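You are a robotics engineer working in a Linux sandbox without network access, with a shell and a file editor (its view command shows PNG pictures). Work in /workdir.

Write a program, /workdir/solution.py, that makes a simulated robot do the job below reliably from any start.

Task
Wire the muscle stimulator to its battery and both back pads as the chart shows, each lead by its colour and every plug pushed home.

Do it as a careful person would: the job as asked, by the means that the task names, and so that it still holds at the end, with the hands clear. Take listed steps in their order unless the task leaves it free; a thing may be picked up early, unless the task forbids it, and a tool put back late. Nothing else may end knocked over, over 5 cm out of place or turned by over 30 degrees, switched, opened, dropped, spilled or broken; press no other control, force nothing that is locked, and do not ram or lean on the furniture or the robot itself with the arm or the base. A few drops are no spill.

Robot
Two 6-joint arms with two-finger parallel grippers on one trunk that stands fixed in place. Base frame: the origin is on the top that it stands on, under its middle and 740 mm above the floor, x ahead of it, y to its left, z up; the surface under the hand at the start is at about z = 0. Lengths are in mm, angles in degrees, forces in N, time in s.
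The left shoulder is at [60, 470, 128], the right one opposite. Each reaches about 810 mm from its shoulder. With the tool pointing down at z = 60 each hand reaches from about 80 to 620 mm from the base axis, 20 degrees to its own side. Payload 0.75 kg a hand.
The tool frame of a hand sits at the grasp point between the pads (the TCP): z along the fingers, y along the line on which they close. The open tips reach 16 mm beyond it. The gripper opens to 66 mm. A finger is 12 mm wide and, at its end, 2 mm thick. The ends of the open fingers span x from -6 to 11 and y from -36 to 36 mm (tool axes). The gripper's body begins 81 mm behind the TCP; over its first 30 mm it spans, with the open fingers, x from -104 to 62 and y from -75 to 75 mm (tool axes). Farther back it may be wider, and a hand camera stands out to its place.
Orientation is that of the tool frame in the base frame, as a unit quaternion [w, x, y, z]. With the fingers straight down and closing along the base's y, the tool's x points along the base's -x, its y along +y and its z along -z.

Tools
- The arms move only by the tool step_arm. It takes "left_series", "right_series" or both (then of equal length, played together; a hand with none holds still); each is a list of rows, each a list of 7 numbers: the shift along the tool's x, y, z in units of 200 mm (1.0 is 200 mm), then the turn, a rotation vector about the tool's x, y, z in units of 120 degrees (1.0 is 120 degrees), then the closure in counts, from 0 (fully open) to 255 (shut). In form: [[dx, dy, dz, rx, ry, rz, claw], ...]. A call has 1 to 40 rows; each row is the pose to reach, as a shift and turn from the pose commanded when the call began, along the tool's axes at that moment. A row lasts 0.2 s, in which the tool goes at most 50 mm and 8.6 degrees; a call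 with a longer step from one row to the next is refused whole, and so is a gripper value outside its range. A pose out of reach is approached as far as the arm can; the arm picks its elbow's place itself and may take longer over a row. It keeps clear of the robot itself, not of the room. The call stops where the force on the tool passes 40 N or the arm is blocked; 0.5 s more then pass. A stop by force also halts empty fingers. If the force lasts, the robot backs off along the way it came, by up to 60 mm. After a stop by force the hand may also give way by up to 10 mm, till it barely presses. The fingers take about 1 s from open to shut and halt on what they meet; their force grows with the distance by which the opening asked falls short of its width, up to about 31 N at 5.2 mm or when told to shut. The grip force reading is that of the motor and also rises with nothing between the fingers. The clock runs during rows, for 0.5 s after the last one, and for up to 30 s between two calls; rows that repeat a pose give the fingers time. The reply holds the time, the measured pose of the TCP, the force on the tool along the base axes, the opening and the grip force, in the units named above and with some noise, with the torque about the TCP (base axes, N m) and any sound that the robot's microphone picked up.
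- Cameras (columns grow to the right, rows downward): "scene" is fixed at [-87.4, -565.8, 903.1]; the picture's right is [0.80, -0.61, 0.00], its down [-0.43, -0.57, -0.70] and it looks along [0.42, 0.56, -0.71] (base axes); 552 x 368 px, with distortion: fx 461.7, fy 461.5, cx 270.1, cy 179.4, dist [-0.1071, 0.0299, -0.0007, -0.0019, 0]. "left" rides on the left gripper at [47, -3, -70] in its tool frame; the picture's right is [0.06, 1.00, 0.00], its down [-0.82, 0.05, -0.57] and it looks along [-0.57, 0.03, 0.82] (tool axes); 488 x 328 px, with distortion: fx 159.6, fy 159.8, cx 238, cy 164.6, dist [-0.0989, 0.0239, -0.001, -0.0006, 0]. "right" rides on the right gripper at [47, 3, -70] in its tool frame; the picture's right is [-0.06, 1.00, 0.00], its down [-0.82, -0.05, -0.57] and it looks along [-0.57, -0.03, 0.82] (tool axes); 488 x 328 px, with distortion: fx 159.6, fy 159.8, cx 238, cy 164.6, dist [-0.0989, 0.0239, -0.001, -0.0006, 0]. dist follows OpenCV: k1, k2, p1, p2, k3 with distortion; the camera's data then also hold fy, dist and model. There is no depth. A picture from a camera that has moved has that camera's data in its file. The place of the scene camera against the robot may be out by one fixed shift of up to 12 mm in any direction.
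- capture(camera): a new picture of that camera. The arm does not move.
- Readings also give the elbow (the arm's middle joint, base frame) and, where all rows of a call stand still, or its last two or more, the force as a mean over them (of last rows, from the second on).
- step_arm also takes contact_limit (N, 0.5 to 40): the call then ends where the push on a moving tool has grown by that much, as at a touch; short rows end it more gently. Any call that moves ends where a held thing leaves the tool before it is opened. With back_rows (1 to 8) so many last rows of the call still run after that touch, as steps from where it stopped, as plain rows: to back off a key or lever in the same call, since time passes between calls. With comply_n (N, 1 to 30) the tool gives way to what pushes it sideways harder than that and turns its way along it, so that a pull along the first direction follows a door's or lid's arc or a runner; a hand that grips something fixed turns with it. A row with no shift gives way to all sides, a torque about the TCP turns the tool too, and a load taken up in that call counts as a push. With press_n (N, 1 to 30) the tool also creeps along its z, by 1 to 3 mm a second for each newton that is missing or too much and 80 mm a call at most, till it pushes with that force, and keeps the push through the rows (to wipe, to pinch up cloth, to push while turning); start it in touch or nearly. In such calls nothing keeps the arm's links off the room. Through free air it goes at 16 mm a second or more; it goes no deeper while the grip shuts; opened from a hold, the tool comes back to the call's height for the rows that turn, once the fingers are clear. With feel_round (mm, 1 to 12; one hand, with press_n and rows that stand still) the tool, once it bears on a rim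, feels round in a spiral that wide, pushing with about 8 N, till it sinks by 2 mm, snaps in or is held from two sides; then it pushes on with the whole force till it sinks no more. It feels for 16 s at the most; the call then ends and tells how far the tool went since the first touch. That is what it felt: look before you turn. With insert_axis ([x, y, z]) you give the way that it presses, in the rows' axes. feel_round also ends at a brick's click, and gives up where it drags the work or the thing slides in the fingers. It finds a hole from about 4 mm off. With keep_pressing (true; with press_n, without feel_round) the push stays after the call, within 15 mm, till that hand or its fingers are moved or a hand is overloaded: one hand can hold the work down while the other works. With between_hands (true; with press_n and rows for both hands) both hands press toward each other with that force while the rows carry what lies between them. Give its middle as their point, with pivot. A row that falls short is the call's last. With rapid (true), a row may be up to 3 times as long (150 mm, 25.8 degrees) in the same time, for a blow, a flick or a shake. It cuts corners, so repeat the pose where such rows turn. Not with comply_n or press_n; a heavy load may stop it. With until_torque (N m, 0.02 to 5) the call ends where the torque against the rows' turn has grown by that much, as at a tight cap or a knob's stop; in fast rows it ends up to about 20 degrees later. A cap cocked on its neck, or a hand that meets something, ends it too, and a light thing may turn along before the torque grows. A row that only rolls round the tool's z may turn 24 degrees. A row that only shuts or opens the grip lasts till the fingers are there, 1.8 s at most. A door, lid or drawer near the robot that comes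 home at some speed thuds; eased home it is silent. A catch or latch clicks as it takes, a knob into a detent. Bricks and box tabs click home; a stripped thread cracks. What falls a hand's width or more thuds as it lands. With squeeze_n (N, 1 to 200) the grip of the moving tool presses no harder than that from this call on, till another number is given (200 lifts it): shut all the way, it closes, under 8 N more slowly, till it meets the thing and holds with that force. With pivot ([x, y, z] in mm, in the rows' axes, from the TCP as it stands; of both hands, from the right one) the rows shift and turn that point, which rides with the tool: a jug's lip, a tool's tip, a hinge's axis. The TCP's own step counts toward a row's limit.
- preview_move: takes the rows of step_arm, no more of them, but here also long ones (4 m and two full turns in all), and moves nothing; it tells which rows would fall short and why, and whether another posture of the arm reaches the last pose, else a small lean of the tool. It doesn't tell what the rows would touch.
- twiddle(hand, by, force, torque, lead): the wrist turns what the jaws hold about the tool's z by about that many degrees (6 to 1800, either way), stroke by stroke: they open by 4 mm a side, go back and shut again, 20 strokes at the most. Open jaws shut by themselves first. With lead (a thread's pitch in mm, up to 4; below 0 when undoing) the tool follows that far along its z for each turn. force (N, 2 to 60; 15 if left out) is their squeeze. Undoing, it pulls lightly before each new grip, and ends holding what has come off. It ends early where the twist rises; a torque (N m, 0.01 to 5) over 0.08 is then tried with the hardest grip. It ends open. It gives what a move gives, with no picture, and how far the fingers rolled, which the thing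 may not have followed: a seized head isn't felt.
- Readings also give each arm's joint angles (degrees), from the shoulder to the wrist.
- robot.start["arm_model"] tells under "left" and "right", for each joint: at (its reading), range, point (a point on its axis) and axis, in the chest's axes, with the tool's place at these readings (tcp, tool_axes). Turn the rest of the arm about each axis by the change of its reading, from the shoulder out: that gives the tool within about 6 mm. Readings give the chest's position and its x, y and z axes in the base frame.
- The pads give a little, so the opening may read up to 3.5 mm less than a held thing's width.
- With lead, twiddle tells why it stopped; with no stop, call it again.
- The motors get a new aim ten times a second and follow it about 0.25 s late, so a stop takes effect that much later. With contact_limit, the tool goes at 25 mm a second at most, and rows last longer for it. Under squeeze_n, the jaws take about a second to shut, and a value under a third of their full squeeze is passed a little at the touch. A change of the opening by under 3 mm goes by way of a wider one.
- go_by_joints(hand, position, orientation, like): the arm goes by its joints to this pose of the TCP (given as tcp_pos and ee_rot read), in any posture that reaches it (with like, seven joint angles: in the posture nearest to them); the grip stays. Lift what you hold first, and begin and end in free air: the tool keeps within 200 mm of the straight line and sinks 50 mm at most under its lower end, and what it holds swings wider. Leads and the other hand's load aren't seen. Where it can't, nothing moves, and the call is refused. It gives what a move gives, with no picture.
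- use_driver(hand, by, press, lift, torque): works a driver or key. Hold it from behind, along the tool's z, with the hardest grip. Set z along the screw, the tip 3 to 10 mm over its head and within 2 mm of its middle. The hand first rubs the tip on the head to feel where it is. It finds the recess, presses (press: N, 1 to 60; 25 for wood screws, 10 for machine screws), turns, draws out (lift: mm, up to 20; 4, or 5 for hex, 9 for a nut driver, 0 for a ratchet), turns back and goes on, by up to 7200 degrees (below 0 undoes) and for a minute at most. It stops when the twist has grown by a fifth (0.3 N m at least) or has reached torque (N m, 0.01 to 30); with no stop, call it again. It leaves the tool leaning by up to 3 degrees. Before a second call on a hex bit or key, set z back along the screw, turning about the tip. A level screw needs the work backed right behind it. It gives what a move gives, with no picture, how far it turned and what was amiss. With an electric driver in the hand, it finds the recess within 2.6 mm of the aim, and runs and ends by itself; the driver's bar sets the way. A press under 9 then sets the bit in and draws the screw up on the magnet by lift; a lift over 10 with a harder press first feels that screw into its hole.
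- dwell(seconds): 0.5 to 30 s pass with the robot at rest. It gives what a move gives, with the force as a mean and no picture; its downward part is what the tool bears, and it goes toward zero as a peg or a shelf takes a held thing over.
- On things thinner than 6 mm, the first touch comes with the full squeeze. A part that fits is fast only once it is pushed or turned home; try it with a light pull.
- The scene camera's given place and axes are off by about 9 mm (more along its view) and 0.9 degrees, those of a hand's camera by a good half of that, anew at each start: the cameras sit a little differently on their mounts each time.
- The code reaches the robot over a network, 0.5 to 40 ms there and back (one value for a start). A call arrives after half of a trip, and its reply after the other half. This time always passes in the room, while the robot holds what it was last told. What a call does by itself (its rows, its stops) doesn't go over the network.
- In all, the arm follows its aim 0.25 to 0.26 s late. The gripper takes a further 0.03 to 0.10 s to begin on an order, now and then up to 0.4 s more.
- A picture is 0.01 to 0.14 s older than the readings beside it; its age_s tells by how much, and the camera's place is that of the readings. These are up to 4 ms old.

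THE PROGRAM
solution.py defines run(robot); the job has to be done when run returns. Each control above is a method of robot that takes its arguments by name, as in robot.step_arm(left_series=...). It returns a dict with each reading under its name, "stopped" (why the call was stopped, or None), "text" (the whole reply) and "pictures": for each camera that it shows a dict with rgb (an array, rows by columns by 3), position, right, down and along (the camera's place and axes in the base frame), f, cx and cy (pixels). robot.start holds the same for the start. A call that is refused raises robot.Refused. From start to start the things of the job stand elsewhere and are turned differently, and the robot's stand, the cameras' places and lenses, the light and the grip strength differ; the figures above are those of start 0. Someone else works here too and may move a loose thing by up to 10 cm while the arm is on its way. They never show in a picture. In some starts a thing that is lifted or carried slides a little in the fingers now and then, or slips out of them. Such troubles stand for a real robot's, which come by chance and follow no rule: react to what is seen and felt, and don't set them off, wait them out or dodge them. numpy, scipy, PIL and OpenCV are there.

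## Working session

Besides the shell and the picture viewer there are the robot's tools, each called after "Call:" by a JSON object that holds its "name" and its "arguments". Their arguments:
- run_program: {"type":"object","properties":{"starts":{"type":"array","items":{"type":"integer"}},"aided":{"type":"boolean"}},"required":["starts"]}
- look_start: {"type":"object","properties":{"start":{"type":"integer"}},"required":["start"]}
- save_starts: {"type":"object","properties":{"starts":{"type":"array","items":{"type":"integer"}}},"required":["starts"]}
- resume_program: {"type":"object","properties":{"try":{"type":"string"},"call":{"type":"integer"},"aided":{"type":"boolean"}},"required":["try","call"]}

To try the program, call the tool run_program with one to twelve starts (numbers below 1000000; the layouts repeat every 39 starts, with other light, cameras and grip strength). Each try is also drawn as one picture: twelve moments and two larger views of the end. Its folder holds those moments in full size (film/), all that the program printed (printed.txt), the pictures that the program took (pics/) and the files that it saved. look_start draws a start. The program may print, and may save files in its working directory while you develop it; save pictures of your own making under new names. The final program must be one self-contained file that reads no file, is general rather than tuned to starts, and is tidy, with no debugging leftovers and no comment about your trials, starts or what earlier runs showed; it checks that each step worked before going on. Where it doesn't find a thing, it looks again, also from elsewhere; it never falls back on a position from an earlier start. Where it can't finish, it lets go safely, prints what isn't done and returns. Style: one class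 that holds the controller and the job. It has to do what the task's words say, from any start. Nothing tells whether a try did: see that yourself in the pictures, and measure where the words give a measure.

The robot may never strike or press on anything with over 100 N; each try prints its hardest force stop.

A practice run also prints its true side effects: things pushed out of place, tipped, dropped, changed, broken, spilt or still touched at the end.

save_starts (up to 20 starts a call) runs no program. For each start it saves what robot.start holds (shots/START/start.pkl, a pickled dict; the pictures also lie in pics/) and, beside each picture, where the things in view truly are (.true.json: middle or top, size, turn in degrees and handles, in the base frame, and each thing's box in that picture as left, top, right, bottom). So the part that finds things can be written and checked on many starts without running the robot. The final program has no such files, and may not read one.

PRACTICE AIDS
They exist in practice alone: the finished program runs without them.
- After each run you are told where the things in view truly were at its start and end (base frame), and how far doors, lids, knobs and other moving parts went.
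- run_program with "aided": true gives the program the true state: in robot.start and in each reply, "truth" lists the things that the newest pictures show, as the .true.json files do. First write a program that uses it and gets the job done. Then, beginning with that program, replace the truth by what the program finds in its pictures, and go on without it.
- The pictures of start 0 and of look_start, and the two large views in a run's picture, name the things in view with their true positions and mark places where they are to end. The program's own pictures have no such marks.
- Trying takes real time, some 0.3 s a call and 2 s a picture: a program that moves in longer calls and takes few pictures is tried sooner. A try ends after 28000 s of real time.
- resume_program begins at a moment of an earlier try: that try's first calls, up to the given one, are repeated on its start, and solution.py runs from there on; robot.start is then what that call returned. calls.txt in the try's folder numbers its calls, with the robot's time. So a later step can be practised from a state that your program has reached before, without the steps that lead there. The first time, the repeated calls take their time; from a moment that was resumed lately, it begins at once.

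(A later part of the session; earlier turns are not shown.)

```bash
cd /workdir; cat src/g_job.py src/z_run.py; cat dev/harness.py dev/x3.py; cat mk.sh
```

```text
    # ------------------------------------------------------------------ the job

    def read_chart(self, views):
        """The colour of the wire that the chart draws to each socket."""
        points = self.apply(self.face("chart"), [[(across + aside, row, 0) for _, _, across in SOCKETS.values()]
                                                 for aside in (0, -13, 13) for row in CHART_WIRE_ROWS])
        inks = np.zeros((len(SOCKETS), 3))
        for view in views:
            picture = np.dstack([view.rgb, self.open_pixels(view)])
            wire, left, right = self.flatten(view, picture, points).reshape(3, -1, len(SOCKETS), 4).mean(1)
            paper = (left + right)[:, :3] / 2 + 1
            shown = (wire[:, 3] * left[:, 3] * right[:, 3] > 0.99) & (abs(left - right)[:, 1] < 0.15 * paper[:, 1])
            inks += shown[:, None] * (1 - wire[:, :3] / paper)
        likeness = inks @ np.transpose(list(INKS.values())) / (np.linalg.norm(inks, axis=1, keepdims=True) + 1e-6)
        choice = linear_sum_assignment(np.repeat(likeness, 2, axis=1), maximize=True)[1]
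        return {socket: list(INKS)[column // 2] for socket, column in zip(SOCKETS, choice)}

    def note_plugs(self, view, colours):
        """Updates the list of loose plugs from a picture, and gives those that it shows."""
        found = self.find_plugs(view, colours)
        eye = self.camera(view)[:3, 3]
        for socket in self.filled:
            seated = self.seat(socket)[:3, 3]
            behind = eye + (seated - eye) * (TABLE + PLUG_RADIUS - eye[2]) / (seated[2] - eye[2])
            found = [plug for plug in found
                     if plug.colour != self.wiring[socket] or np.linalg.norm(plug.place - behind) > 30]
        for plug in found:
            same = [other for other in self.plugs
                    if other.colour == plug.colour and np.linalg.norm(other.place - plug.place) < 30]
            if all(self.merit(plug) > self.merit(other) - 0.1 or plug.range < 180 for other in same):
                self.plugs = [other for other in self.plugs if not any(other is twin for twin in same)] + [plug]
        return found

    @staticmethod
    def merit(plug):
        return plug.score - plug.range / 1500

    def empty_sockets(self, colour):
        return [socket for socket in SOCKETS if self.wiring[socket] == colour and socket not in self.filled]

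    def loose_plugs(self, colour):
        """The likeliest sightings of a lead's loose plugs, from left to right."""
        plugs = sorted((plug for plug in self.plugs if plug.colour == colour), key=self.merit, reverse=True)
        return sorted(plugs[:len(self.empty_sockets(colour))], key=lambda plug: -plug.place[1])

    def scan(self, colours):
        """Looks over the table with both hands until the loose plugs of these colours are seen well."""
        for arm in self.arms:
            arm.opening = FULL_OPENING
            self.park(arm)
        self.scans += 1
        shift = np.array([0, 25, -15, 20, 0]) * (self.scans % 3 - 1)
        for pair in zip(SCAN_STATIONS + shift, np.roll(SCAN_STATIONS, 3, axis=0) + shift):
            for view in self.look_from([pair]):
                self.note_plugs(view, [colour for colour in TINTS if self.empty_sockets(colour)])
            if all(sum(plug.score > 0.62 for plug in self.loose_plugs(colour)) == len(self.empty_sockets(colour))
                   for colour in colours):
                return

    def refresh_devices(self, view, owner):
        """Updates the devices' places from a picture. True if this one was seen well."""
        for wide in (False, True):
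            if wide:
                sightings = [place for name, place in self.search_devices(view) if name == owner]
                view.seen = [(mark, pixel) for mark, pixel in view.seen if mark.owner == owner]
                if not sightings:
                    return False
            before, place = self.places[owner].copy(), self.places[owner]
            for reach, spread in ((0 if wide else 8, 2), (4, 0.5), (3, 0.15)):
                if reach:
                    self.match_marks(view, reach, [owner, "chart"])
                self.adjust([view], [(place, before, [40, 40, 0.2] if wide else [5, 5, 0.05])], spread)
            errors = self.mark_errors(view) if view.seen else []
            if sum(mark.owner == owner and np.linalg.norm(error) < 0.6
                   for (mark, _), error in zip(view.seen, errors)) >= 2:
                return True
            place[:] = before
        return False

    def find_device(self, arm, socket):
        """Measures the place of a socket's device anew."""
        owner, along, _ = SOCKETS[socket]
        beside = 26 * (np.sign(along) or arm.sign)
        for station in ((70, beside, 125, 28), (120, beside, 140, 45), (170, 50, 170, 45), (200, -60, 170, 45)):
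            if self.refresh_devices(self.look_at(arm, self.socket_place(socket)[0], *station), owner):
                return
        raise self.Setback(f"the {owner} is not to be seen")

    def plug_gap(self, view, socket):
        """How far the plug in a socket stands out of its home, or None if none is seen there."""
        seat = self.seat(socket)
        states = [(-gap, aside, 0, 0, 0) for gap in np.arange(-3, 14, 0.3) for aside in np.arange(-1.2, 1.3, 0.4)]
        scores = self.edge_scores(view, self.camera(view), [seat @ self.plug_pose(state) for state in states])
        return -states[scores.argmax()][0] if scores.max() > 0.13 else None

    def inspect(self, arm, socket):
        """Looks at a filled socket, from other sides if need be; gives its plug's gap, or None if it is empty."""
        arm.opening = FULL_OPENING
        hole = next(mark for mark in self.marks if mark.socket == socket and mark.kind == "hole")
        for station in ((50, 0, 125, 25), (70, 30 * arm.sign, 130, 35), (130, -25, 140, 40)):
            view = self.look_at(arm, self.socket_place(socket)[0], *station)
            if self.refresh_devices(view, SOCKETS[socket][0]):
                gap = self.plug_gap(view, socket)
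                if gap is not None or self.match_mark(view, self.camera(view), hole, 3) is not None:
                    return gap
        return 0.0 if self.snapped else None

    def make_sure(self, arm, socket):
        """Checks that a plug is home, and pushes it on while it is not."""
        for _ in range(3):
            gap, roll = self.inspect(arm, socket), self.roll_for(arm, socket)
            if gap is None:
                self.filled.discard(socket)
                raise self.Setback(f"no {self.wiring[socket]} plug is seen in socket {socket}")
            if gap < (3.3 if self.snapped else 1.7):
                self.home.add(socket)
                return
            if roll is not None:
                self.push_again(arm, socket, roll, gap)
        raise self.Setback(f"the plug in socket {socket} is not home")

    def review(self):
        """Checks all the plugs that are in."""
        self.popped = False
        for socket in SOCKETS:
            if socket in self.filled:
                self.snapped = socket in self.home
                self.home.discard(socket)
                self.attempt(self.make_sure, self.left if self.socket_place(socket)[0][1] > 0 else self.right, socket)

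    def plug_for(self, socket):
        """The loose plug that belongs into a socket, or None if it has not been seen."""
        sockets, plugs = self.empty_sockets(self.wiring[socket]), self.loose_plugs(self.wiring[socket])
        return plugs[min(sockets.index(socket), len(plugs) - 1)] if plugs else None

    def turn_of(self, socket):
        """The lower, the sooner a socket is served, so that finished leads do not come to lie on loose plugs.

        The stimulator's sockets go first, beginning with the lead that lies nearest to it. Of the others,
        those wait from which the cable would hang near another loose plug.
        """
        colour, mouth, plug = self.wiring[socket], self.socket_place(socket)[0], self.plug_for(socket)
        if SOCKETS[socket][0] == "stimulator" or plug is None:
            return plug is None, -self.lanes[colour]
        span = next(self.socket_place(other)[0][1] - mouth[1] for other in SOCKETS
                    if self.wiring[other] == colour and other != socket)
        bulge = max(0.375 * (CABLE_LENGTH - abs(span)), 0.8 * (mouth[0] - 50 - plug.place[0]))
        part = np.linspace(0, 1, 20)
        cable = mouth[:2] + np.column_stack([-20 - (30 + bulge) * part * (2 - part), 200 * np.sign(span) * part ** 2])
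        gaps = [np.linalg.norm(cable - other.place[:2], axis=1).min()
                for tint in TINTS if tint != colour for other in self.loose_plugs(tint)]
        return True, -min(gaps + [60]) - self.lanes[colour] / 20

    def serve(self, socket):
        """Does one step for a socket: its plug goes in, or to where it can be taken for that."""
        colour = self.wiring[socket]
        if len(self.loose_plugs(colour)) < len(self.empty_sockets(colour)):
            self.scan([colour])
        plug = self.plug_for(socket)
        if plug is None:
            raise self.Setback(f"no loose {colour} plug is to be seen")
        way = self.choose_way(self.handles(self.close_in(plug, socket), socket), socket)
        if way is None or not self.servers(socket):
            raise self.Setback(f"the {colour} plug or socket {socket} is out of reach")
        self.take(way, socket)
        if way.direct:
            self.plug_in(way.arm, socket)
            self.make_sure(way.arm, socket)
        else:
            self.lay_down(way.arm)

    def free_hands(self):
        """After a setback: lays down what is held, and lifts the hands."""
        for arm in self.arms:
            if arm.held and self.width(arm) > 0.6:
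                try:
                    self.lay_down(arm)
                except self.Setback:
                    self.rise(arm)
                    spot = [self.front() - 150, arm.sign * max(arm.sign * self.tool(arm)[1, 3], 0)]
                    self.move(arm, self.pose([*spot, TRAVEL_HEIGHT], self.attitude()), step=25)
                    self.move(arm, self.pose([*spot, TABLE + 30], self.attitude()), step=12, free=False)
            if arm.held:
                self.let_go(arm)
            self.rise(arm)

    def attempt(self, step, *arguments):
        try:
            step(*arguments)
        except (self.Setback, self.robot.Refused) as setback:
            print(f"Setback: {setback}.")
            self.free_hands()

    def work(self):
        views = self.survey()
        self.wiring = self.read_chart(views)
        for view in views:
            self.note_plugs(view, TINTS)
        self.scan(TINTS)
        self.lanes = {colour: np.mean([plug.place[0] for plug in self.loose_plugs(colour)] or [0]) for colour in TINTS}
        steps, reviewed, rescanned = dict.fromkeys(SOCKETS, 0), False, False
        while True:
            due = [socket for socket in SOCKETS if socket not in self.filled and steps[socket] < 12]
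            if self.popped or not due:
                if reviewed and not due:
                    break
                self.review()
                reviewed = True
            elif not rescanned and all(SOCKETS[socket][0] != "stimulator" for socket in due):
                self.plugs, rescanned = [], True
                self.scan(TINTS)
            else:
                socket = min(due, key=lambda socket: (steps[socket] // 6, self.turn_of(socket)))
                steps[socket], reviewed = steps[socket] + 1, False
                self.attempt(self.serve, socket)

    def run(self):
        """Does the job and, however that ends, lets go, clears the hands and tells what is left."""
        try:
            self.work()
        except Exception as trouble:
            print(f"Giving up: {trouble}.")
        self.free_hands()
        for arm in self.arms:
            self.park(arm)
        missing = [socket for socket in SOCKETS if socket not in self.home]
        print(f"Not done: no plug is home in {', '.join(missing)}." if missing else "All ten plugs are home.")


def run(robot):
    Wiring(robot).run()


import pickle, time, traceback, os
class Logged:
    def __init__(s, robot):
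        s.r = robot; s.start = robot.start; s.Refused = robot.Refused; s.log = [('start', {}, robot.start)]; s.notes = open('notes.txt', 'w'); s.t0 = time.time()
    def __getattr__(s, name):
        def call(**k):
            r = getattr(s.r, name)(**k)
            s.log.append((name, k, {a: b for a, b in r.items() if a not in ('pictures', 'text')}))
            extra = [l for l in r['text'].split('\n') if not l.startswith(('time_s', 'left', 'right', 'chest', 'taken', 'stops so far'))]
            if extra or r.get('stopped'): s.note(name, 'SAYS', str(extra)[:130])
            return r
        return call
    def note(s, *a):
        with np.printoptions(precision=2, suppress=True, linewidth=200):
            print('[%d %ds]' % (len(s.log) - 1, time.time() - s.t0), *[round(float(x), 2) if isinstance(x, (float, np.floating)) else x for x in a], file=s.notes, flush=True)
def checkpoint(w, tag=''):
    n = len(w.robot.log) - 1
    pickle.dump({k: v for k, v in w.__dict__.items() if k not in ('robot', 'marks')}, open('ck_%s.pkl' % (tag or n), 'wb')); w.robot.note('checkpoint', tag, n)
def restore(robot, path):
    w = Traced.__new__(Traced); w.__dict__.update(pickle.load(open(path, 'rb'))); w.robot = robot; w.marks = w.make_marks()
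    return w
def P(p): return p and '%s(%.0f,%.0f h%.0f s%.2f c%.1f)' % (p.colour, *p.place[:2], p.heading / DEG, p.score, p.crowding)
class Traced(Wiring):
    def N(s, *a): s.robot.note(*a)
    def serve(s, socket):
        checkpoint(s); pickle.dump(s.robot.log, open('log.pkl', 'wb'))
        s.N('== NEXT', socket, [P(p) for p in s.loose_plugs(s.wiring[socket])]); return super().serve(socket)
    def review(s):
        checkpoint(s); s.N('== REVIEW'); return super().review()
    def scan(s, colours):
        s.N('scan', *colours); return super().scan(colours)
    def snags(s, view):
        r = super().snags(view)
        if r[0].mean() > 0.003: s.N('  snags', 100 * r[0].mean(), r[1])
        return r
    def back_out(s, *a):
        r = super().back_out(*a); s.N('back out', r); return r
    def fit_grip(s, view, e):
        r = super().fit_grip(view, e); s.N('  grip', e[[0, 2]], ((r[0] - e) / [1, 1, 1, DEG, DEG])[[0, 2, 4]], r[1], view.width); return r
    def attempt(s, step, *a):
        def wrapped(*a):
            try: step(*a)
            except s.Setback as e:
                s.N('SETBACK', e); s.count = getattr(s, 'count', 0) + (0.3 if 'moved' in str(e) or 'not where' in str(e) else 1)
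                if s.count > LIMIT or os.path.exists('/workdir/STOP'): raise RuntimeError('too many')
                raise
        if os.path.exists('/workdir/STOP'): raise RuntimeError('stop')
        return super().attempt(wrapped, *a)
    def work(s):
        try: super().work()
        except Exception: s.N(traceback.format_exc()); raise
    def calibrate(s, views):
        r = super().calibrate(views); s.N('calibrate', r, {o[:5]: (p / [1, 1, DEG]).round(1).tolist() for o, p in s.places.items()}); return r
    def read_chart(s, views):
        r = super().read_chart(views); s.N('chart', ' '.join(k + v[:3] for k, v in r.items())); return r
    def note_plugs(s, view, colours):
        r = super().note_plugs(view, colours)
        if r or len(colours) == 1: s.N('  saw', *map(P, r))
        return r
    def take(s, way, socket):
        p = way.spot; s.N('take', '%s(%.0f,%.0f h%.0f)' % (p.colour, *p.place[:2], p.heading / DEG), 'behind', p.behind, 'crowd', p.crowding, way.arm.side, way.direct, way.flip, way.pitch, way.roll); return super().take(way, socket)
    def set_opening(s, arm, o):
        r = super().set_opening(arm, o)
        if o == 0: s.N('  closed', s.width(arm), s.reading[arm.side + '_gripper_force'], s.tool(arm)[:3, 3], s.reading[arm.side + '_ft_force'])
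        return r
    def fit_outline(s, *a):
        r = super().fit_outline(*a); s.last_fit = r; return r
    def follow_socket(s, arm, socket):
        a = s.within(s.tool(arm), s.socket_place(socket)[0]); r = super().follow_socket(arm, socket)
        s.N('  follow', r, s.within(s.tool(arm), s.socket_place(socket)[0]) - a); return r
    def settle(s, arm, goal, point, *a):
        n = len(s.robot.log); super().settle(arm, goal, point, *a)
        s.N('  settle', len(s.robot.log) - n, s.within(goal, s.apply(s.tool(arm), point)) - point)
    def push(s, arm, socket, roll, *a):
        s.N('push', socket, arm.side, roll, 'slack', s.slack(socket), *a); s.frame0 = s.seat(socket, -HALF_BARREL); s.top = 0
        r = super().push(arm, socket, roll, *a); s.N('PUSHED', socket, r, s.snapped, 'top', s.top); return r
    def exert(s, arm, goal, point, force):
        r = super().exert(arm, goal, point, force); p = np.linalg.inv(s.frame0) @ s.tool(arm) @ s.grip(arm.held.state); p[:3, 3] = s.within(s.frame0, s.tip(arm)); s.top = max(s.top, np.linalg.norm(force))
        t = [(np.int32(t['centre']).tolist(), t['tilt']) for t in s.reading.get('truth', []) if t['name'] == arm.held.colour + ' plug' and np.linalg.norm(t['centre'] - point) < 45]
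        s.N('    f %.1f' % np.linalg.norm(force), p[:3, 3].round(1), (p[1:3, 0] / DEG).round(1), np.int32(s.reading[arm.side + '_ft_force']), *t); return r
    def refresh_devices(s, view, owner):
        a = s.places[owner].copy(); r = super().refresh_devices(view, owner)
        s.N('  refresh', owner, r, (s.places[owner] - a) / [1, 1, DEG], sum(m.owner == owner for m, _ in view.seen)); return r
    def plug_gap(s, view, socket):
        r = super().plug_gap(view, socket); s.N('GAP', socket, r); return r
    def lay(s, arm, place, heading):
        s.N('lay', arm.side, place[:2]); return super().lay(arm, place, heading)
LIMIT = 6
def run(robot):
    L = Logged(robot)
    try: experiment(L)
    except Exception: L.note(traceback.format_exc()); print(traceback.format_exc()[-300:])
    finally: pickle.dump(L.log, open('log.pkl', 'wb'))
def experiment(L):
    Traced(L).run()
#!/bin/bash
cd /workdir; cat src/[a-y]_*.py dev/harness.py dev/$1.py > solution.py; cat src/[a-y]_*.py > dev/sol.py; python3 -c "import ast;ast.parse(open('solution.py').read())"
```

```bash
cd /workdir; ./mk.sh x3; ls STOP 2>/dev/null; df -h . | tail -1; du -sh runs; cat dev/t52.py; cat dev/n.sh
```

```text
/dev/vda        252G  5.9G   76G   8% /
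3.8G	runs
from off import *
import re
for run in sys.argv[1:]:
    log=pickle.load(open(f'/workdir/runs/{run}/log.pkl','rb')); cur=None
    col={k:v for k,v in zip('A B OUT POWER 1 2 3 4 C D'.split(),'yellow red black black red yellow green blue blue green'.split())}
    for l in open(f'/workdir/runs/{run}/notes.txt'):
        m=re.match(r'\[(\d+) \d+s\] +(\S+) (.*)',l)
        if not m: continue
        i,k,rest=int(m[1]),m[2],m[3]
        if k=='push': cur=dict(s=rest.split()[0],side=rest.split()[1][0],slack=rest.split()[4],rows=[],re='[' not in rest,i=i)
        if k=='f':
            v=[float(x) for x in re.findall(r'-?\d+\.?\d*',rest)]
            t=[t for t in log[i][2].get('truth',[]) if t['name']==col[cur['s']]+' plug' and len(v)>11 and np.linalg.norm(np.array(t['centre'])-v[9:12])<3]
            cur['rows'].append(v[:9]+([t[0]['centre'][2],t[0]['tilt']] if t else [np.nan]*2))
        if k=='PUSHED':
            R=np.array(cur['rows']); a=R[0]; e=R[-2] if len(R)>1 else R[0]
            print(run[9:],cur['i'],cur['s'].ljust(5),cur['side'],'RE' if cur['re'] else '  ','sl%3.0f'%float(cur['slack']),'zerr %4.1f'%(a[9]-28*np.sin((a[10]-90)*DEG)-40-a[3]),'tilt0 %3.0f'%a[10],'| n%2d end y%4.1f z%4.1f tilt %3.0f'%(len(R),e[2],e[3],e[10]),'f %4.1f F%3d'%(R[:,0].max(),-R[:,6].min()),rest.split()[0][0],rest.split()[1][0])
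#!/bin/bash
# n.sh run from to [pattern to drop]
awk -v a=$2 -v b=$3 '{k=substr($1,2)+0} /^\[/&&k>=a&&k<=b' /workdir/runs/$1/notes.txt | grep -v -E "checkpoint|every row is in reach|${4:-xxxx}" | sed -E 's/ [0-9]+s\]//; s/^\[//; s/  +/ /g' | cut -c1-${W:-130}
```

Call:
{"name": "run_program", "arguments": {"starts": [1,6,9,14,15,16,17,18,19,20], "aided": true}}

```text
start 1: the program ran to its end; ended at 543 s after 511 calls; force stops 0; side effects: none; picture: runs/016_start1/film.png
truly, at the start (base frame, mm): green lead middle [176.0, -49.0, 3.0]; green plug middle [169.0, 214.0, 8.0], turned 2.0 degrees; green plug middle [181.0, -313.0, 8.0], turned -180.0 degrees; red lead middle [249.0, -124.0, 3.0]; red plug middle [264.0, 139.0, 8.0], turned 126.0 degrees; red plug middle [235.0, -388.0, 8.0], turned 160.0 degrees; black lead middle [297.0, -53.0, 3.0]; black plug middle [296.0, 209.0, 8.0], turned 1.0 degrees; black plug middle [295.0, -315.0, 8.0], turned 179.0 degrees; blue lead middle [349.0, -125.0, 3.0]; blue plug middle [351.0, 139.0, 8.0], turned 179.0 degrees; blue plug middle [350.0, -389.0, 8.0], turned 1.0 degrees; yellow lead middle [375.0, -19.0, 3.0]; yellow plug middle [361.0, 245.0, 8.0], turned -177.0 degrees; yellow plug middle [392.0, -282.0, 8.0], turned 4.0 degrees; battery box middle [480.0, 75.0, 40.0], turned -91.0 degrees
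truly, at the end (base frame, mm): green lead middle [285.0, -239.0, 20.0]; green plug middle [411.0, -159.0, 40.0], turned -88.0 degrees; green plug middle [411.0, -371.0, 40.0], turned -92.0 degrees; red lead middle [290.0, 48.0, 16.0]; red plug middle [423.0, 180.0, 40.0], turned 89.0 degrees; red plug middle [409.0, -63.0, 40.0], turned -90.0 degrees; black lead middle [292.0, 18.0, 17.0]; black plug middle [415.0, 76.0, 40.0], turned 88.0 degrees; black plug middle [404.0, -16.0, 40.0], turned -90.0 degrees; blue lead middle [318.0, -211.0, 19.0]; blue plug middle [412.0, -207.0, 40.0], turned 91.0 degrees; blue plug middle [413.0, -312.0, 40.0], turned 86.0 degrees; yellow lead middle [330.0, 57.0, 14.0]; yellow plug middle [422.0, 240.0, 40.0], turned -88.0 degrees; yellow plug middle [410.0, -111.0, 40.0], turned 93.0 degrees; ridged roller middle [295.0, -524.0, 24.0], turned -90.0 degrees
All ten plugs are home.

start 6: the program ran to its end; ended at 553 s after 520 calls; force stops 0; side effects: none; picture: runs/016_start6/film.png
truly, at the start (base frame, mm): green lead middle [229.0, 164.0, 3.0]; green plug middle [240.0, 428.0, 8.0], turned -2.0 degrees; green plug middle [215.0, -100.0, 8.0], turned 176.0 degrees; red lead middle [257.0, -68.0, 3.0]; red plug middle [386.0, 125.0, 8.0], turned -70.0 degrees; red plug middle [221.0, -323.0, 8.0], turned 175.0 degrees; black lead middle [286.0, 95.0, 3.0]; black plug middle [257.0, 352.0, 8.0], turned 7.0 degrees; black plug middle [352.0, -156.0, 8.0], turned -163.0 degrees; blue lead middle [311.0, -25.0, 3.0]; blue plug middle [322.0, 237.0, 8.0], turned -174.0 degrees; blue plug middle [292.0, -288.0, 8.0], turned -3.0 degrees; yellow lead middle [364.0, 30.0, 3.0]; yellow plug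 middle [363.0, 294.0, 8.0], turned 179.0 degrees; yellow plug middle [366.0, -234.0, 8.0], turned 1.0 degrees; battery box middle [485.0, 178.0, 40.0], turned -90.0 degrees
truly, at the end (base frame, mm): green lead middle [292.0, -132.0, 20.0]; green plug middle [404.0, -53.0, 40.0], turned -88.0 degrees; green plug middle [424.0, -273.0, 40.0], turned -91.0 degrees; red lead middle [306.0, 112.0, 24.0]; red plug middle [405.0, 285.0, 40.0], turned -91.0 degrees; red plug middle [402.0, 43.0, 40.0], turned 92.0 degrees; black lead middle [293.0, 102.0, 16.0]; black plug middle [420.0, 178.0, 40.0], turned -92.0 degrees; black plug middle [398.0, 91.0, 40.0], turned -89.0 degrees; blue lead middle [317.0, -84.0, 25.0]; blue plug middle [407.0, -101.0, 40.0], turned 92.0 degrees; blue plug middle [422.0, -213.0, 40.0], turned 95.0 degrees; yellow lead middle [338.0, 141.0, 17.0]; yellow plug middle [403.0, 345.0, 40.0], turned 96.0 degrees; yellow plug middle [404.0, -5.0, 40.0], turned 91.0 degrees; ridged roller middle [295.0, -424.0, 24.0], turned -90.0 degrees
All ten plugs are home.

start 9: the program ran to its end; ended at 598 s after 506 calls; force stops 0; side effects: none; picture: runs/016_start9/film.png
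truly, at the start (base frame, mm): green lead middle [186.0, 38.0, 3.0]; green plug middle [154.0, 300.0, 8.0], turned 7.0 degrees; green plug middle [215.0, -224.0, 8.0], turned -174.0 degrees; red lead middle [354.0, -57.0, 3.0]; red plug middle [352.0, 206.0, 8.0], turned -176.0 degrees; red plug middle [350.0, -318.0, 8.0], turned -5.0 degrees; black lead middle [291.0, 116.0, 3.0]; black plug middle [283.0, 378.0, 8.0], turned 3.0 degrees; black plug middle [298.0, -145.0, 8.0], turned -179.0 degrees; blue lead middle [355.0, 28.0, 4.0]; blue plug middle [342.0, 287.0, 8.0], turned -3.0 degrees; blue plug middle [313.0, -221.0, 8.0], turned 157.0 degrees; yellow lead middle [383.0, 84.0, 3.0]; yellow plug middle [387.0, 348.0, 8.0], turned 179.0 degrees; yellow plug middle [382.0, -180.0, 8.0], turned 0.0 degrees; battery box middle [439.0, 172.0, 40.0], turned -87.0 degrees
truly, at the end (base frame, mm): green lead middle [246.0, -47.0, 18.0]; green plug middle [418.0, -60.0, 40.0], turned -88.0 degrees; green plug middle [210.0, -235.0, 8.0], turned -151.0 degrees; red lead middle [341.0, 115.0, 19.0]; red plug middle [420.0, 280.0, 40.0], turned 90.0 degrees; red plug middle [415.0, 36.0, 40.0], turned -89.0 degrees; black lead middle [283.0, 149.0, 13.0]; black plug middle [282.0, 376.0, 8.0], turned -1.0 degrees; black plug middle [410.0, 84.0, 41.0], turned -84.0 degrees; blue lead middle [321.0, -18.0, 20.0]; blue plug middle [418.0, -108.0, 40.0], turned 91.0 degrees; blue plug middle [322.0, -160.0, 8.0], turned -178.0 degrees; yellow lead middle [329.0, 76.0, 14.0]; yellow plug middle [300.0, 208.0, 8.0], turned 16.0 degrees; yellow plug middle [417.0, -12.0, 40.0], turned -89.0 degrees; ridged roller middle [295.0, -424.0, 24.0], turned -90.0 degrees
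Setback: another lead was caught in the fingers.
Setback: socket 3 is not to be seen between the fingers.
Setback: the yellow plug is not in the fingers.
Setback: the yellow plug is not in the fingers.
Setback: another lead was caught in the fingers.
Setback: the yellow plug is not in the fingers.
Giving up: too many.
Not done: no plug is home in A, OUT, C, D.

start 14: the program ran to its end; ended at 595 s after 528 calls; force stops 0; side effects: none; picture: runs/016_start14/film.png
truly, at the start (base frame, mm): green lead middle [169.0, 98.0, 3.0]; green plug middle [146.0, 361.0, 8.0], turned 6.0 degrees; green plug middle [191.0, -165.0, 8.0], turned -176.0 degrees; red lead middle [233.0, 30.0, 3.0]; red plug middle [231.0, 294.0, 8.0], turned 130.0 degrees; red plug middle [235.0, -234.0, 8.0], turned 164.0 degrees; black lead middle [286.0, 51.0, 3.0]; black plug middle [285.0, 313.0, 8.0], turned 1.0 degrees; black plug middle [284.0, -211.0, 8.0], turned 179.0 degrees; blue lead middle [359.0, 134.0, 3.0]; blue plug middle [360.0, 394.0, 8.0], turned 0.0 degrees; blue plug middle [340.0, -124.0, 8.0], turned 173.0 degrees; yellow lead middle [362.0, -56.0, 3.0]; yellow plug middle [379.0, 204.0, 8.0], turned 179.0 degrees; yellow plug middle [348.0, -317.0, 8.0], turned -3.0 degrees; battery box middle [471.0, 177.0, 40.0], turned -93.0 degrees
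truly, at the end (base frame, mm): green lead middle [282.0, -135.0, 16.0]; green plug middle [423.0, -54.0, 40.0], turned -89.0 degrees; green plug middle [399.0, -258.0, 40.0], turned -91.0 degrees; red lead middle [286.0, 153.0, 16.0]; red plug middle [405.0, 287.0, 40.0], turned 87.0 degrees; red plug middle [423.0, 42.0, 40.0], turned -91.0 degrees; black lead middle [294.0, 125.0, 17.0]; black plug middle [407.0, 181.0, 40.0], turned -94.0 degrees; black plug middle [420.0, 90.0, 40.0], turned -90.0 degrees; blue lead middle [340.0, -85.0, 14.0]; blue plug middle [398.0, -198.0, 40.0], turned -89.0 degrees; blue plug middle [423.0, -102.0, 40.0], turned 89.0 degrees; yellow lead middle [354.0, 139.0, 16.0]; yellow plug middle [403.0, 347.0, 40.0], turned 95.0 degrees; yellow plug middle [423.0, -6.0, 40.0], turned 87.0 degrees; ridged roller middle [295.0, -424.0, 24.0], turned -90.0 degrees
All ten plugs are home.

start 15: the program ran to its end; ended at 566 s after 510 calls; force stops 0; side effects: none; picture: runs/016_start15/film.png
truly, at the start (base frame, mm): green lead middle [192.0, -2.0, 3.0]; green plug middle [174.0, 262.0, 8.0], turned 5.0 degrees; green plug middle [209.0, -265.0, 8.0], turned -177.0 degrees; red lead middle [222.0, 100.0, 3.0]; red plug middle [199.0, 363.0, 8.0], turned 135.0 degrees; red plug middle [245.0, -163.0, 8.0], turned 168.0 degrees; black lead middle [290.0, 86.0, 3.0]; black plug middle [281.0, 347.0, 8.0], turned 3.0 degrees; black plug middle [298.0, -176.0, 8.0], turned -179.0 degrees; blue lead middle [336.0, -72.0, 3.0]; blue plug middle [307.0, 190.0, 8.0], turned -174.0 degrees; blue plug middle [366.0, -335.0, 8.0], turned 7.0 degrees; yellow lead middle [373.0, 102.0, 3.0]; yellow plug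 middle [368.0, 366.0, 8.0], turned -180.0 degrees; yellow plug middle [380.0, -162.0, 8.0], turned 2.0 degrees; battery box middle [466.0, 176.0, 40.0], turned -88.0 degrees
truly, at the end (base frame, mm): green lead middle [291.0, -144.0, 20.0]; green plug middle [423.0, -54.0, 40.0], turned -90.0 degrees; green plug middle [424.0, -260.0, 40.0], turned -92.0 degrees; red lead middle [284.0, 165.0, 15.0]; red plug middle [422.0, 42.0, 40.0], turned -91.0 degrees; black lead middle [287.0, 150.0, 18.0]; black plug middle [404.0, 176.0, 40.0], turned -90.0 degrees; black plug middle [420.0, 90.0, 40.0], turned -90.0 degrees; blue lead middle [328.0, -92.0, 23.0]; blue plug middle [423.0, -102.0, 40.0], turned -90.0 degrees; blue plug middle [424.0, -200.0, 40.0], turned 90.0 degrees; yellow lead middle [312.0, 168.0, 15.0]; yellow plug middle [423.0, -6.0, 40.0], turned 91.0 degrees; ridged roller middle [295.0, -424.0, 24.0], turned -90.0 degrees; smooth roller middle [295.0, -480.0, 24.0], turned -90.0 degrees; short roller rest middle [295.0, -480.0, 16.0], turned -90.0 degrees
All ten plugs are home.

start 16: the program ran to its end; ended at 508 s after 482 calls; force stops 0; side effects: none; picture: runs/016_start16/film.png
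truly, at the start (base frame, mm): green lead middle [161.0, 54.0, 3.0]; green plug middle [220.0, 311.0, 8.0], turned -12.0 degrees; red lead middle [298.0, 19.0, 3.0]; red plug middle [320.0, 267.0, 8.0], turned -15.0 degrees; red plug middle [294.0, -233.0, 8.0], turned 171.0 degrees; black lead middle [299.0, 181.0, 3.0]; black plug middle [304.0, 436.0, 8.0], turned 171.0 degrees; black plug middle [283.0, -72.0, 8.0], turned -125.0 degrees; blue lead middle [336.0, 118.0, 3.0]; blue plug middle [337.0, 382.0, 8.0], turned 179.0 degrees; blue plug middle [336.0, -146.0, 8.0], turned 2.0 degrees; yellow lead middle [399.0, 132.0, 3.0]; yellow plug middle [408.0, 396.0, 8.0], turned 177.0 degrees; yellow plug middle [391.0, -132.0, 8.0], turned -1.0 degrees; cork pad middle [455.0, -430.0, 14.0], turned -90.0 degrees; ball roller middle [295.0, -437.0, 24.0], turned -90.0 degrees
truly, at the end (base frame, mm): green lead middle [280.0, -51.0, 18.0]; green plug middle [410.0, 42.0, 40.0], turned -84.0 degrees; green plug middle [412.0, -162.0, 40.0], turned -88.0 degrees; red lead middle [341.0, 204.0, 23.0]; red plug middle [422.0, 380.0, 40.0], turned 90.0 degrees; red plug middle [405.0, 138.0, 40.0], turned 92.0 degrees; black lead middle [304.0, 195.0, 15.0]; black plug middle [420.0, 278.0, 40.0], turned 90.0 degrees; black plug middle [400.0, 186.0, 40.0], turned -90.0 degrees; blue lead middle [325.0, 9.0, 17.0]; blue plug middle [412.0, -6.0, 40.0], turned 90.0 degrees; blue plug middle [410.0, -101.0, 40.0], turned 94.0 degrees; yellow lead middle [348.0, 242.0, 16.0]; yellow plug middle [422.0, 441.0, 40.0], turned -91.0 degrees; yellow plug middle [407.0, 90.0, 40.0], turned 96.0 degrees; ball roller middle [295.0, -437.0, 24.0], turned -90.0 degrees
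All ten plugs are home.

start 17: the program ran to its end; ended at 539 s after 498 calls; force stops 0; side effects: none; picture: runs/016_start17/film.png
truly, at the start (base frame, mm): green lead middle [198.0, 129.0, 3.0]; green plug middle [194.0, 393.0, 8.0], turned 2.0 degrees; green plug middle [201.0, -135.0, 8.0], turned 180.0 degrees; red lead middle [257.0, 25.0, 3.0]; red plug middle [260.0, 289.0, 8.0], turned 129.0 degrees; red plug middle [254.0, -239.0, 8.0], turned 163.0 degrees; black lead middle [299.0, 110.0, 3.0]; black plug middle [295.0, 372.0, 8.0], turned 2.0 degrees; black plug middle [300.0, -152.0, 8.0], turned 180.0 degrees; blue lead middle [332.0, 35.0, 3.0]; blue plug middle [335.0, 299.0, 8.0], turned 179.0 degrees; blue plug middle [332.0, -229.0, 8.0], turned 1.0 degrees; yellow lead middle [401.0, 65.0, 3.0]; yellow plug middle [402.0, 329.0, 8.0], turned 179.0 degrees; yellow plug middle [402.0, -199.0, 8.0], turned 1.0 degrees; muscle stimulator middle [465.0, -7.0, 43.0], turned -86.0 degrees
truly, at the end (base frame, mm): green lead middle [285.0, -147.0, 17.0]; green plug middle [408.0, -60.0, 40.0], turned -85.0 degrees; green plug middle [424.0, -260.0, 40.0], turned -91.0 degrees; red lead middle [293.0, 138.0, 16.0]; red plug middle [423.0, 280.0, 40.0], turned 89.0 degrees; red plug middle [401.0, 36.0, 40.0], turned -85.0 degrees; black lead middle [292.0, 130.0, 27.0]; black plug middle [406.0, 174.0, 40.0], turned -91.0 degrees; black plug middle [395.0, 83.0, 40.0], turned -85.0 degrees; blue lead middle [325.0, -95.0, 16.0]; blue plug middle [412.0, -108.0, 40.0], turned 94.0 degrees; blue plug middle [424.0, -200.0, 40.0], turned 91.0 degrees; yellow lead middle [328.0, 146.0, 14.0]; yellow plug middle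 [423.0, 340.0, 40.0], turned -90.0 degrees; yellow plug middle [404.0, -12.0, 40.0], turned 95.0 degrees; ridged roller middle [295.0, -424.0, 24.0], turned -90.0 degrees
All ten plugs are home.

start 18: the program ran to its end; ended at 555 s after 530 calls; force stops 0; side effects: none; picture: runs/016_start18/film.png
truly, at the start (base frame, mm): green lead middle [120.0, 18.0, 3.0]; green plug middle [146.0, 281.0, 8.0], turned -5.0 degrees; green plug middle [92.0, -244.0, 8.0], turned 173.0 degrees; red lead middle [176.0, -89.0, 3.0]; red plug middle [182.0, 175.0, 8.0], turned 128.0 degrees; red plug middle [170.0, -353.0, 8.0], turned 162.0 degrees; black lead middle [233.0, 11.0, 3.0]; black plug middle [233.0, 273.0, 8.0], turned 1.0 degrees; black plug middle [230.0, -250.0, 8.0], turned 179.0 degrees; blue lead middle [279.0, -47.0, 3.0]; blue plug middle [285.0, 217.0, 8.0], turned 178.0 degrees; blue plug middle [275.0, -311.0, 8.0], turned 0.0 degrees; yellow lead middle [322.0, 44.0, 3.0]; yellow plug middle [323.0, 308.0, 8.0], turned 179.0 degrees; yellow plug middle [323.0, -220.0, 8.0], turned 1.0 degrees; cork pad middle [405.0, -500.0, 14.0], turned -90.0 degrees
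truly, at the end (base frame, mm): green lead middle [244.0, -185.0, 17.0]; green plug middle [374.0, -104.0, 40.0], turned -90.0 degrees; green plug middle [374.0, -310.0, 40.0], turned -93.0 degrees; red lead middle [235.0, 103.0, 16.0]; red plug middle [352.0, 236.0, 40.0], turned 87.0 degrees; red plug middle [374.0, -8.0, 40.0], turned -121.0 degrees; black lead middle [246.0, 86.0, 15.0]; black plug middle [371.0, 129.0, 40.0], turned 86.0 degrees; black plug middle [372.0, 40.0, 40.0], turned -92.0 degrees; blue lead middle [248.0, -176.0, 16.0]; blue plug middle [373.0, -152.0, 40.0], turned -90.0 degrees; blue plug middle [374.0, -250.0, 40.0], turned -90.0 degrees; yellow lead middle [263.0, 110.0, 14.0]; yellow plug middle [353.0, 295.0, 40.0], turned -87.0 degrees; yellow plug middle [374.0, -56.0, 40.0], turned 93.0 degrees; ridged roller middle [245.0, -474.0, 24.0], turned -90.0 degrees
All ten plugs are home.

start 19: the program ran to its end; ended at 519 s after 491 calls; force stops 0; side effects: none; picture: runs/016_start19/film.png
truly, at the start (base frame, mm): green lead middle [218.0, 51.0, 3.0]; green plug middle [230.0, 314.0, 8.0], turned -1.0 degrees; green plug middle [210.0, -213.0, 8.0], turned 176.0 degrees; red lead middle [229.0, 56.0, 3.0]; red plug middle [279.0, -203.0, 8.0], turned 11.0 degrees; black lead middle [298.0, 197.0, 3.0]; black plug middle [309.0, 459.0, 8.0], turned -2.0 degrees; black plug middle [284.0, -64.0, 8.0], turned 176.0 degrees; blue lead middle [318.0, 83.0, 3.0]; blue plug middle [321.0, 347.0, 8.0], turned 179.0 degrees; blue plug middle [316.0, -181.0, 8.0], turned 0.0 degrees; yellow lead middle [362.0, 134.0, 3.0]; yellow plug middle [360.0, 398.0, 8.0], turned 180.0 degrees; yellow plug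 middle [366.0, -130.0, 8.0], turned 2.0 degrees; cork pad middle [455.0, -430.0, 14.0], turned -90.0 degrees; ball roller middle [295.0, -437.0, 24.0], turned -90.0 degrees
truly, at the end (base frame, mm): green lead middle [288.0, -39.0, 20.0]; green plug middle [423.0, 46.0, 40.0], turned -89.0 degrees; green plug middle [411.0, -161.0, 40.0], turned -89.0 degrees; red lead middle [291.0, 252.0, 23.0]; red plug middle [423.0, 142.0, 40.0], turned 90.0 degrees; black lead middle [318.0, 221.0, 19.0]; black plug middle [421.0, 278.0, 40.0], turned 90.0 degrees; black plug middle [421.0, 190.0, 41.0], turned -82.0 degrees; blue lead middle [324.0, 0.0, 19.0]; blue plug middle [423.0, -2.0, 40.0], turned -84.0 degrees; blue plug middle [410.0, -101.0, 40.0], turned 92.0 degrees; yellow lead middle [343.0, 251.0, 16.0]; yellow plug middle [408.0, 445.0, 40.0], turned -90.0 degrees; yellow plug middle [422.0, 94.0, 40.0], turned 91.0 degrees; ball roller middle [295.0, -437.0, 24.0], turned -90.0 degrees; smooth roller middle [295.0, -380.0, 24.0], turned -90.0 degrees
All ten plugs are home.

start 20: the program ran to its end; ended at 602 s after 565 calls; force stops 0; side effects: none; picture: runs/016_start20/film.png
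truly, at the start (base frame, mm): green lead middle [174.0, 35.0, 3.0]; green plug middle [139.0, 297.0, 8.0], turned 8.0 degrees; green plug middle [207.0, -227.0, 8.0], turned -174.0 degrees; red lead middle [219.0, -43.0, 3.0]; red plug middle [223.0, 221.0, 8.0], turned 178.0 degrees; red plug middle [216.0, -307.0, 8.0], turned 0.0 degrees; black lead middle [255.0, 41.0, 3.0]; black plug middle [228.0, 301.0, 8.0], turned 6.0 degrees; black plug middle [278.0, -220.0, 8.0], turned -175.0 degrees; blue lead middle [323.0, -57.0, 3.0]; blue plug middle [329.0, 207.0, 8.0], turned 178.0 degrees; blue plug middle [318.0, -321.0, 8.0], turned 0.0 degrees; yellow lead middle [356.0, 105.0, 3.0]; yellow plug middle [341.0, 368.0, 8.0], turned -177.0 degrees; yellow plug middle [373.0, -159.0, 8.0], turned 4.0 degrees; right back pad middle [459.0, -245.0, 48.0], turned -91.0 degrees
truly, at the end (base frame, mm): green lead middle [293.0, -150.0, 16.0]; green plug middle [417.0, -61.0, 40.0], turned -87.0 degrees; green plug middle [424.0, -280.0, 40.0], turned -98.0 degrees; red lead middle [288.0, 163.0, 17.0]; red plug middle [419.0, 280.0, 40.0], turned -74.0 degrees; red plug middle [412.0, 34.0, 40.0], turned -88.0 degrees; black lead middle [311.0, 75.0, 20.0]; black plug middle [421.0, 178.0, 40.0], turned 89.0 degrees; black plug middle [407.0, 82.0, 40.0], turned 92.0 degrees; blue lead middle [297.0, -141.0, 17.0]; blue plug middle [419.0, -109.0, 40.0], turned -87.0 degrees; blue plug middle [424.0, -220.0, 40.0], turned -90.0 degrees; yellow lead middle [316.0, 162.0, 14.0]; yellow plug middle [421.0, 340.0, 40.0], turned -85.0 degrees; yellow plug middle [414.0, -13.0, 40.0], turned 97.0 degrees; ridged roller middle [295.0, -424.0, 24.0], turned -90.0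 degrees
Setback: another lead was caught in the fingers.
All ten plugs are home.
```

```bash
cd /workdir/dev; W=190 ./n.sh 016_start9 0 600 "  f |settle|grip|follow True|refresh .* True|saw|push |GAP"
```

```text
20 calibrate True {'batte': [387.8, 169.1, 2.1], 'right': [414.4, -232.9, -0.9], 'stimu': [422.9, -13.4, 1.7], 'left ': [435.0, 309.4, -0.5], 'chart': [551.2, 36.8, -0.4]}
20 chart Ayel Bred OUTbla POWERbla 1red 2yel 3gre 4blu Cblu Dgre
20 scan yellow blue black red green
25 == NEXT 2 ['yellow(386,348 h90 s0.92 c0.0)', 'yellow(377,-178 h-91 s0.96 c0.0)']
28 take yellow(380,-131 h-92) behind 46 crowd 0.0 right False 0 0 8
34 closed 1.8 29.0 [ 377.83 -131.33 19.51] [-7.7, -6.7, 5.6]
36 snags 2.99 False
38 snags 0.37 False
40 lay right [ 334. -116.98]
46 == NEXT 2 ['yellow(386,348 h90 s0.92 c0.0)', 'yellow(319,-134 h-6 s0.74 c0.2)']
48 take yellow(319,-134 h-14) behind 0 crowd 0.55 right True 0 15 0
53 closed 14.0 29.1 [ 315.11 -134.21 22.32] [0.0, 1.6, 4.6]
55 snags 2.69 False
57 snags 4.79 False
63 SETBACK another lead was caught in the fingers
63 == NEXT 2 ['yellow(386,348 h90 s0.92 c0.0)', 'yellow(318,-134 h-11 s0.91 c0.5)']
65 take yellow(262,-113 h-42) behind 61 crowd 0.0 right False 0 0 0
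72 closed 1.4 28.6 [ 263.01 -112.16 17.66] [1.9, 2.9, 5.8]
76 lay right [ 238. -131.02]
82 == NEXT 2 ['yellow(386,348 h90 s0.92 c0.0)', 'yellow(230,-132 h-14 s0.94 c0.0)']
84 take yellow(230,-132 h-14) behind 0 crowd 0.0 right True 0 15 0
89 closed 14.0 28.8 [ 226.11 -131.64 22.63] [-0.7, 2.2, 3.6]
114 step_arm SAYS ['heard: snap']
115 PUSHED 2 True True top 2.75
119 == NEXT 1 ['red(351,210 h94 s0.92 c0.0)', 'red(344,-316 h-95 s0.96 c0.5)']
122 take red(346,-315 h-97) behind 0 crowd 0.0 right True 0 15 0
129 closed 14.0 29.4 [ 346.15 -312.15 22.56] [0.9, 1.0, 3.5]
156 step_arm SAYS ['heard: snap']
157 PUSHED 1 True True top 2.87
161 == NEXT 4 ['blue(341,289 h86 s0.93 c0.0)', 'blue(308,-219 h-114 s0.80 c0.0)']
164 take blue(340,284 h88) behind 0 crowd 0.0 left False 0 15 0
169 closed 14.0 29.2 [340.33 279.22 22.92] [0.8, -1.3, 3.8]
173 lay left [319. -53.05]
179 == NEXT 4 ['blue(317,-50 h-33 s0.78 c0.5)', 'blue(308,-219 h-114 s0.80 c0.0)']
182 take blue(316,-51 h-33) behind 0 crowd 0.3 right True 0 15 0
187 closed 14.4 29.3 [312.66 -49.35 21.75] [0.7, 2.6, 2.0]
189 snags 0.37 False
213 step_arm SAYS ['heard: snap']
214 PUSHED 4 True True top 2.34
218 == NEXT POWER ['black(283,379 h90 s0.85 c0.0)', 'black(294,-142 h-88 s0.90 c0.0)']
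220 take black(293,-143 h-89) behind 0 crowd 0.15 right True 0 15 0
226 closed 14.0 29.1 [ 292.13 -136.81 22.07] [-0.6, -0.6, 4.3]
228 snags 0.53 False
253 step_arm SAYS ['heard: snap']
254 PUSHED POWER True True top 4.03
258 == NEXT 3 ['green(157,295 h96 s0.80 c0.0)', 'green(210,-222 h-85 s0.94 c0.0)']
264 take green(156,297 h96) behind 0 crowd 0.0 left True 0 15 0
269 closed 14.0 28.7 [155.27 293.78 22.58] [0.9, 0.7, 4.2]
277 follow False [0. 0. 0.]
283 follow False [0. 0. 0.]
288 follow False [0. 0. 0.]
290 SETBACK socket 3 is not to be seen between the fingers
292 lay left [310. 89.57]
298 == NEXT 3 ['green(311,90 h-6 s0.95 c0.0)', 'green(210,-222 h-85 s0.94 c0.0)']
300 take green(311,91 h-6) behind 0 crowd 0.0 left True 0 15 0
306 closed 14.0 29.2 [306.07 90.59 21.67] [-1.2, 0.2, 3.0]
308 snags 1.5 False
310 snags 3.22 False
315 follow False [0. 0. 0.]
322 follow False [0. 0. 0.]
332 follow False [0. 0. 0.]
349 step_arm SAYS ['heard: snap']
350 PUSHED 3 True True top 3.85
354 scan yellow blue black red green
361 == NEXT B ['red(356,203 h88 s0.95 c0.0)']
364 take red(357,198 h90) behind 0 crowd 0.0 left True 0 15 -16
370 closed 14.0 29.2 [354.21 193.91 23.77] [1.8, -2.4, 5.1]
393 step_arm SAYS ['heard: snap']
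394 PUSHED B True True top 4.31
398 == NEXT A ['yellow(378,172 h103 s0.82 c0.0)']
400 take yellow(398,118 h121) behind 56 crowd 0.0 left False 180 -7 25
409 closed 0.0 23.1 [388.38 108.23 19.42] [-1.7, -3.8, 12.1]
414 SETBACK the yellow plug is not in the fingers
414 == NEXT A ['yellow(375,168 h114 s0.76 c2.0)']
416 take yellow(404,104 h119) behind 71 crowd 0.0 left False 180 7 25
425 closed 0.0 22.9 [392.82 97.48 19.03] [-8.1, 1.8, 13.0]
430 SETBACK the yellow plug is not in the fingers
430 == NEXT A ['yellow(375,167 h114 s0.70 c2.2)']
432 take yellow(374,168 h113) behind 0 crowd 1.78 left False 180 15 25
438 closed 14.4 29.0 [366.22 167.51 23.68] [-0.5, 0.8, 5.4]
440 snags 8.91 True
442 snags 9.74 True
448 SETBACK another lead was caught in the fingers
448 == NEXT A ['yellow(377,163 h110 s0.79 c1.5)']
450 take yellow(398,118 h120) behind 51 crowd 0.0 left False 180 -7 25
459 closed 0.0 22.6 [388.76 107.85 19.42] [-5.9, -0.9, 12.2]
464 SETBACK the yellow plug is not in the fingers
464 == NEXT A ['yellow(374,164 h115 s0.74 c0.8)']
466 take yellow(360,185 h119) behind -25 crowd 0.45 left False 0 -25 -8
474 closed 4.3 10.5 [355.93 186.71 21.4 ] [-3.3, 2.3, 2.4]
478 lay left [313. 214.86]
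484 == NEXT A ['yellow(308,212 h107 s0.93 c1.0)']
486 take yellow(308,209 h106) behind 0 crowd 1.0 left True 0 15 0
494 closed 14.4 28.3 [310.22 204.27 21.63] [2.0, -2.7, 3.7]
496 snags 2.73 False
498 snags 2.69 False
504 SETBACK another lead was caught in the fingers
504 Traceback (most recent call last):
```

View /workdir/runs/016_start9/film.png

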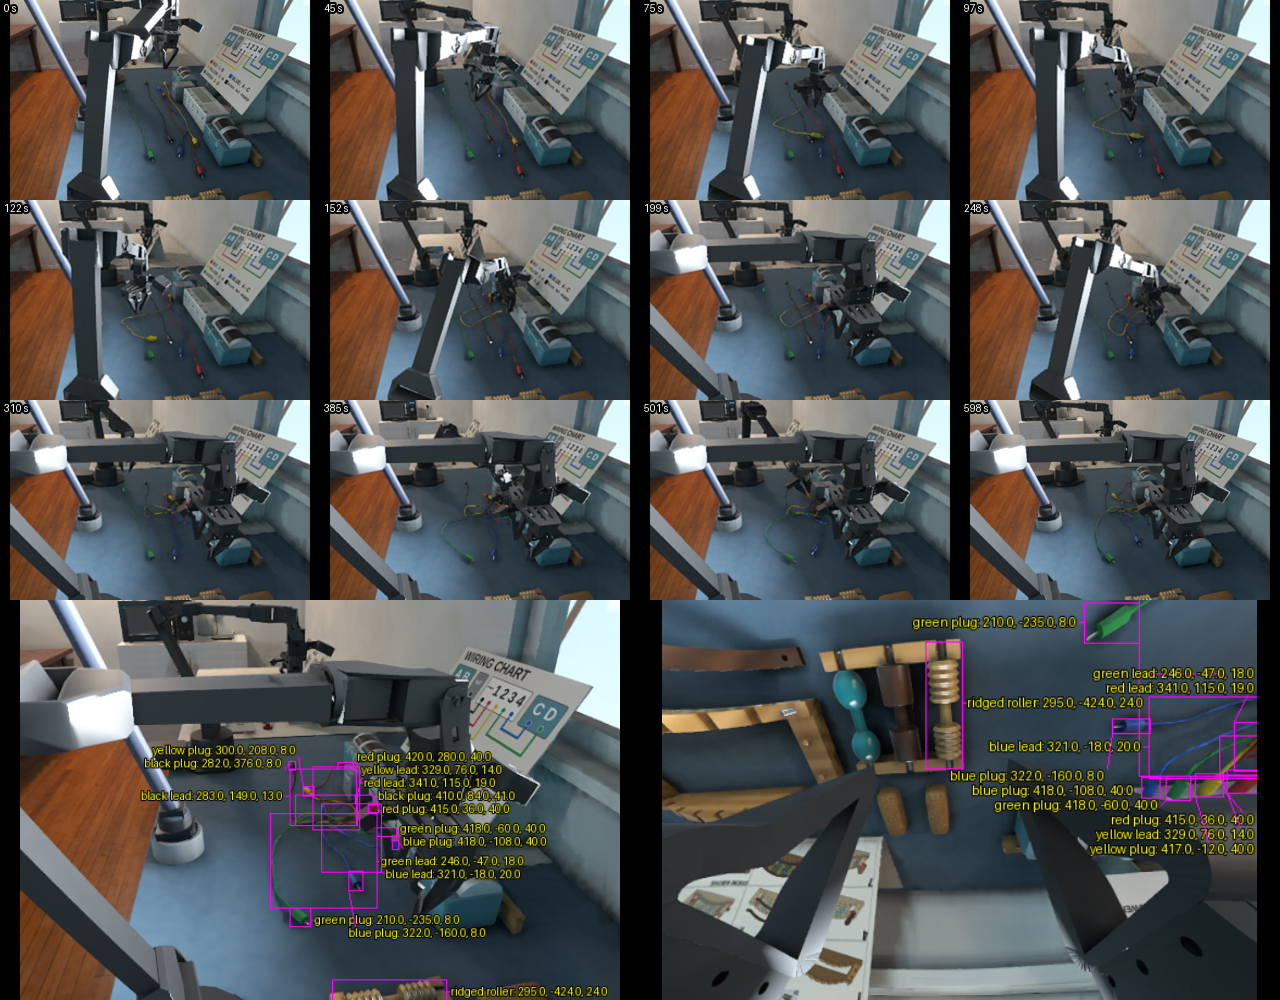

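```bash
cd /workdir/dev; cat pic.py | head -30; python3 pic.py 3 1 016_start9:277 283 315 332 400 416 432 486 496
```

```text
# pic.py cols scale run:call ...
from off import *
logs={}; ims=[]; cols=int(sys.argv[1]); k=float(sys.argv[2])
for a in sys.argv[3:]:
    if ':' in a: run,a=a.split(':')
    if run not in logs: logs[run]=getlog(run)
    i=max(c for c in caps(logs[run]) if c<=int(a))
    im=cv2.resize(cv2.imread(logs[run][i][2]['file'])[::-1,::-1],None,fx=k,fy=k,interpolation=cv2.INTER_CUBIC)
    cv2.putText(im,f'{run}:{i}',(3,14),0,0.5,(0,255,255)); ims.append(im)
while len(ims)%cols: ims.append(0*ims[0])
cv2.imwrite('/workdir/v/a.png',np.vstack([np.hstack(ims[j:j+cols]) for j in range(0,len(ims),cols)]))
```

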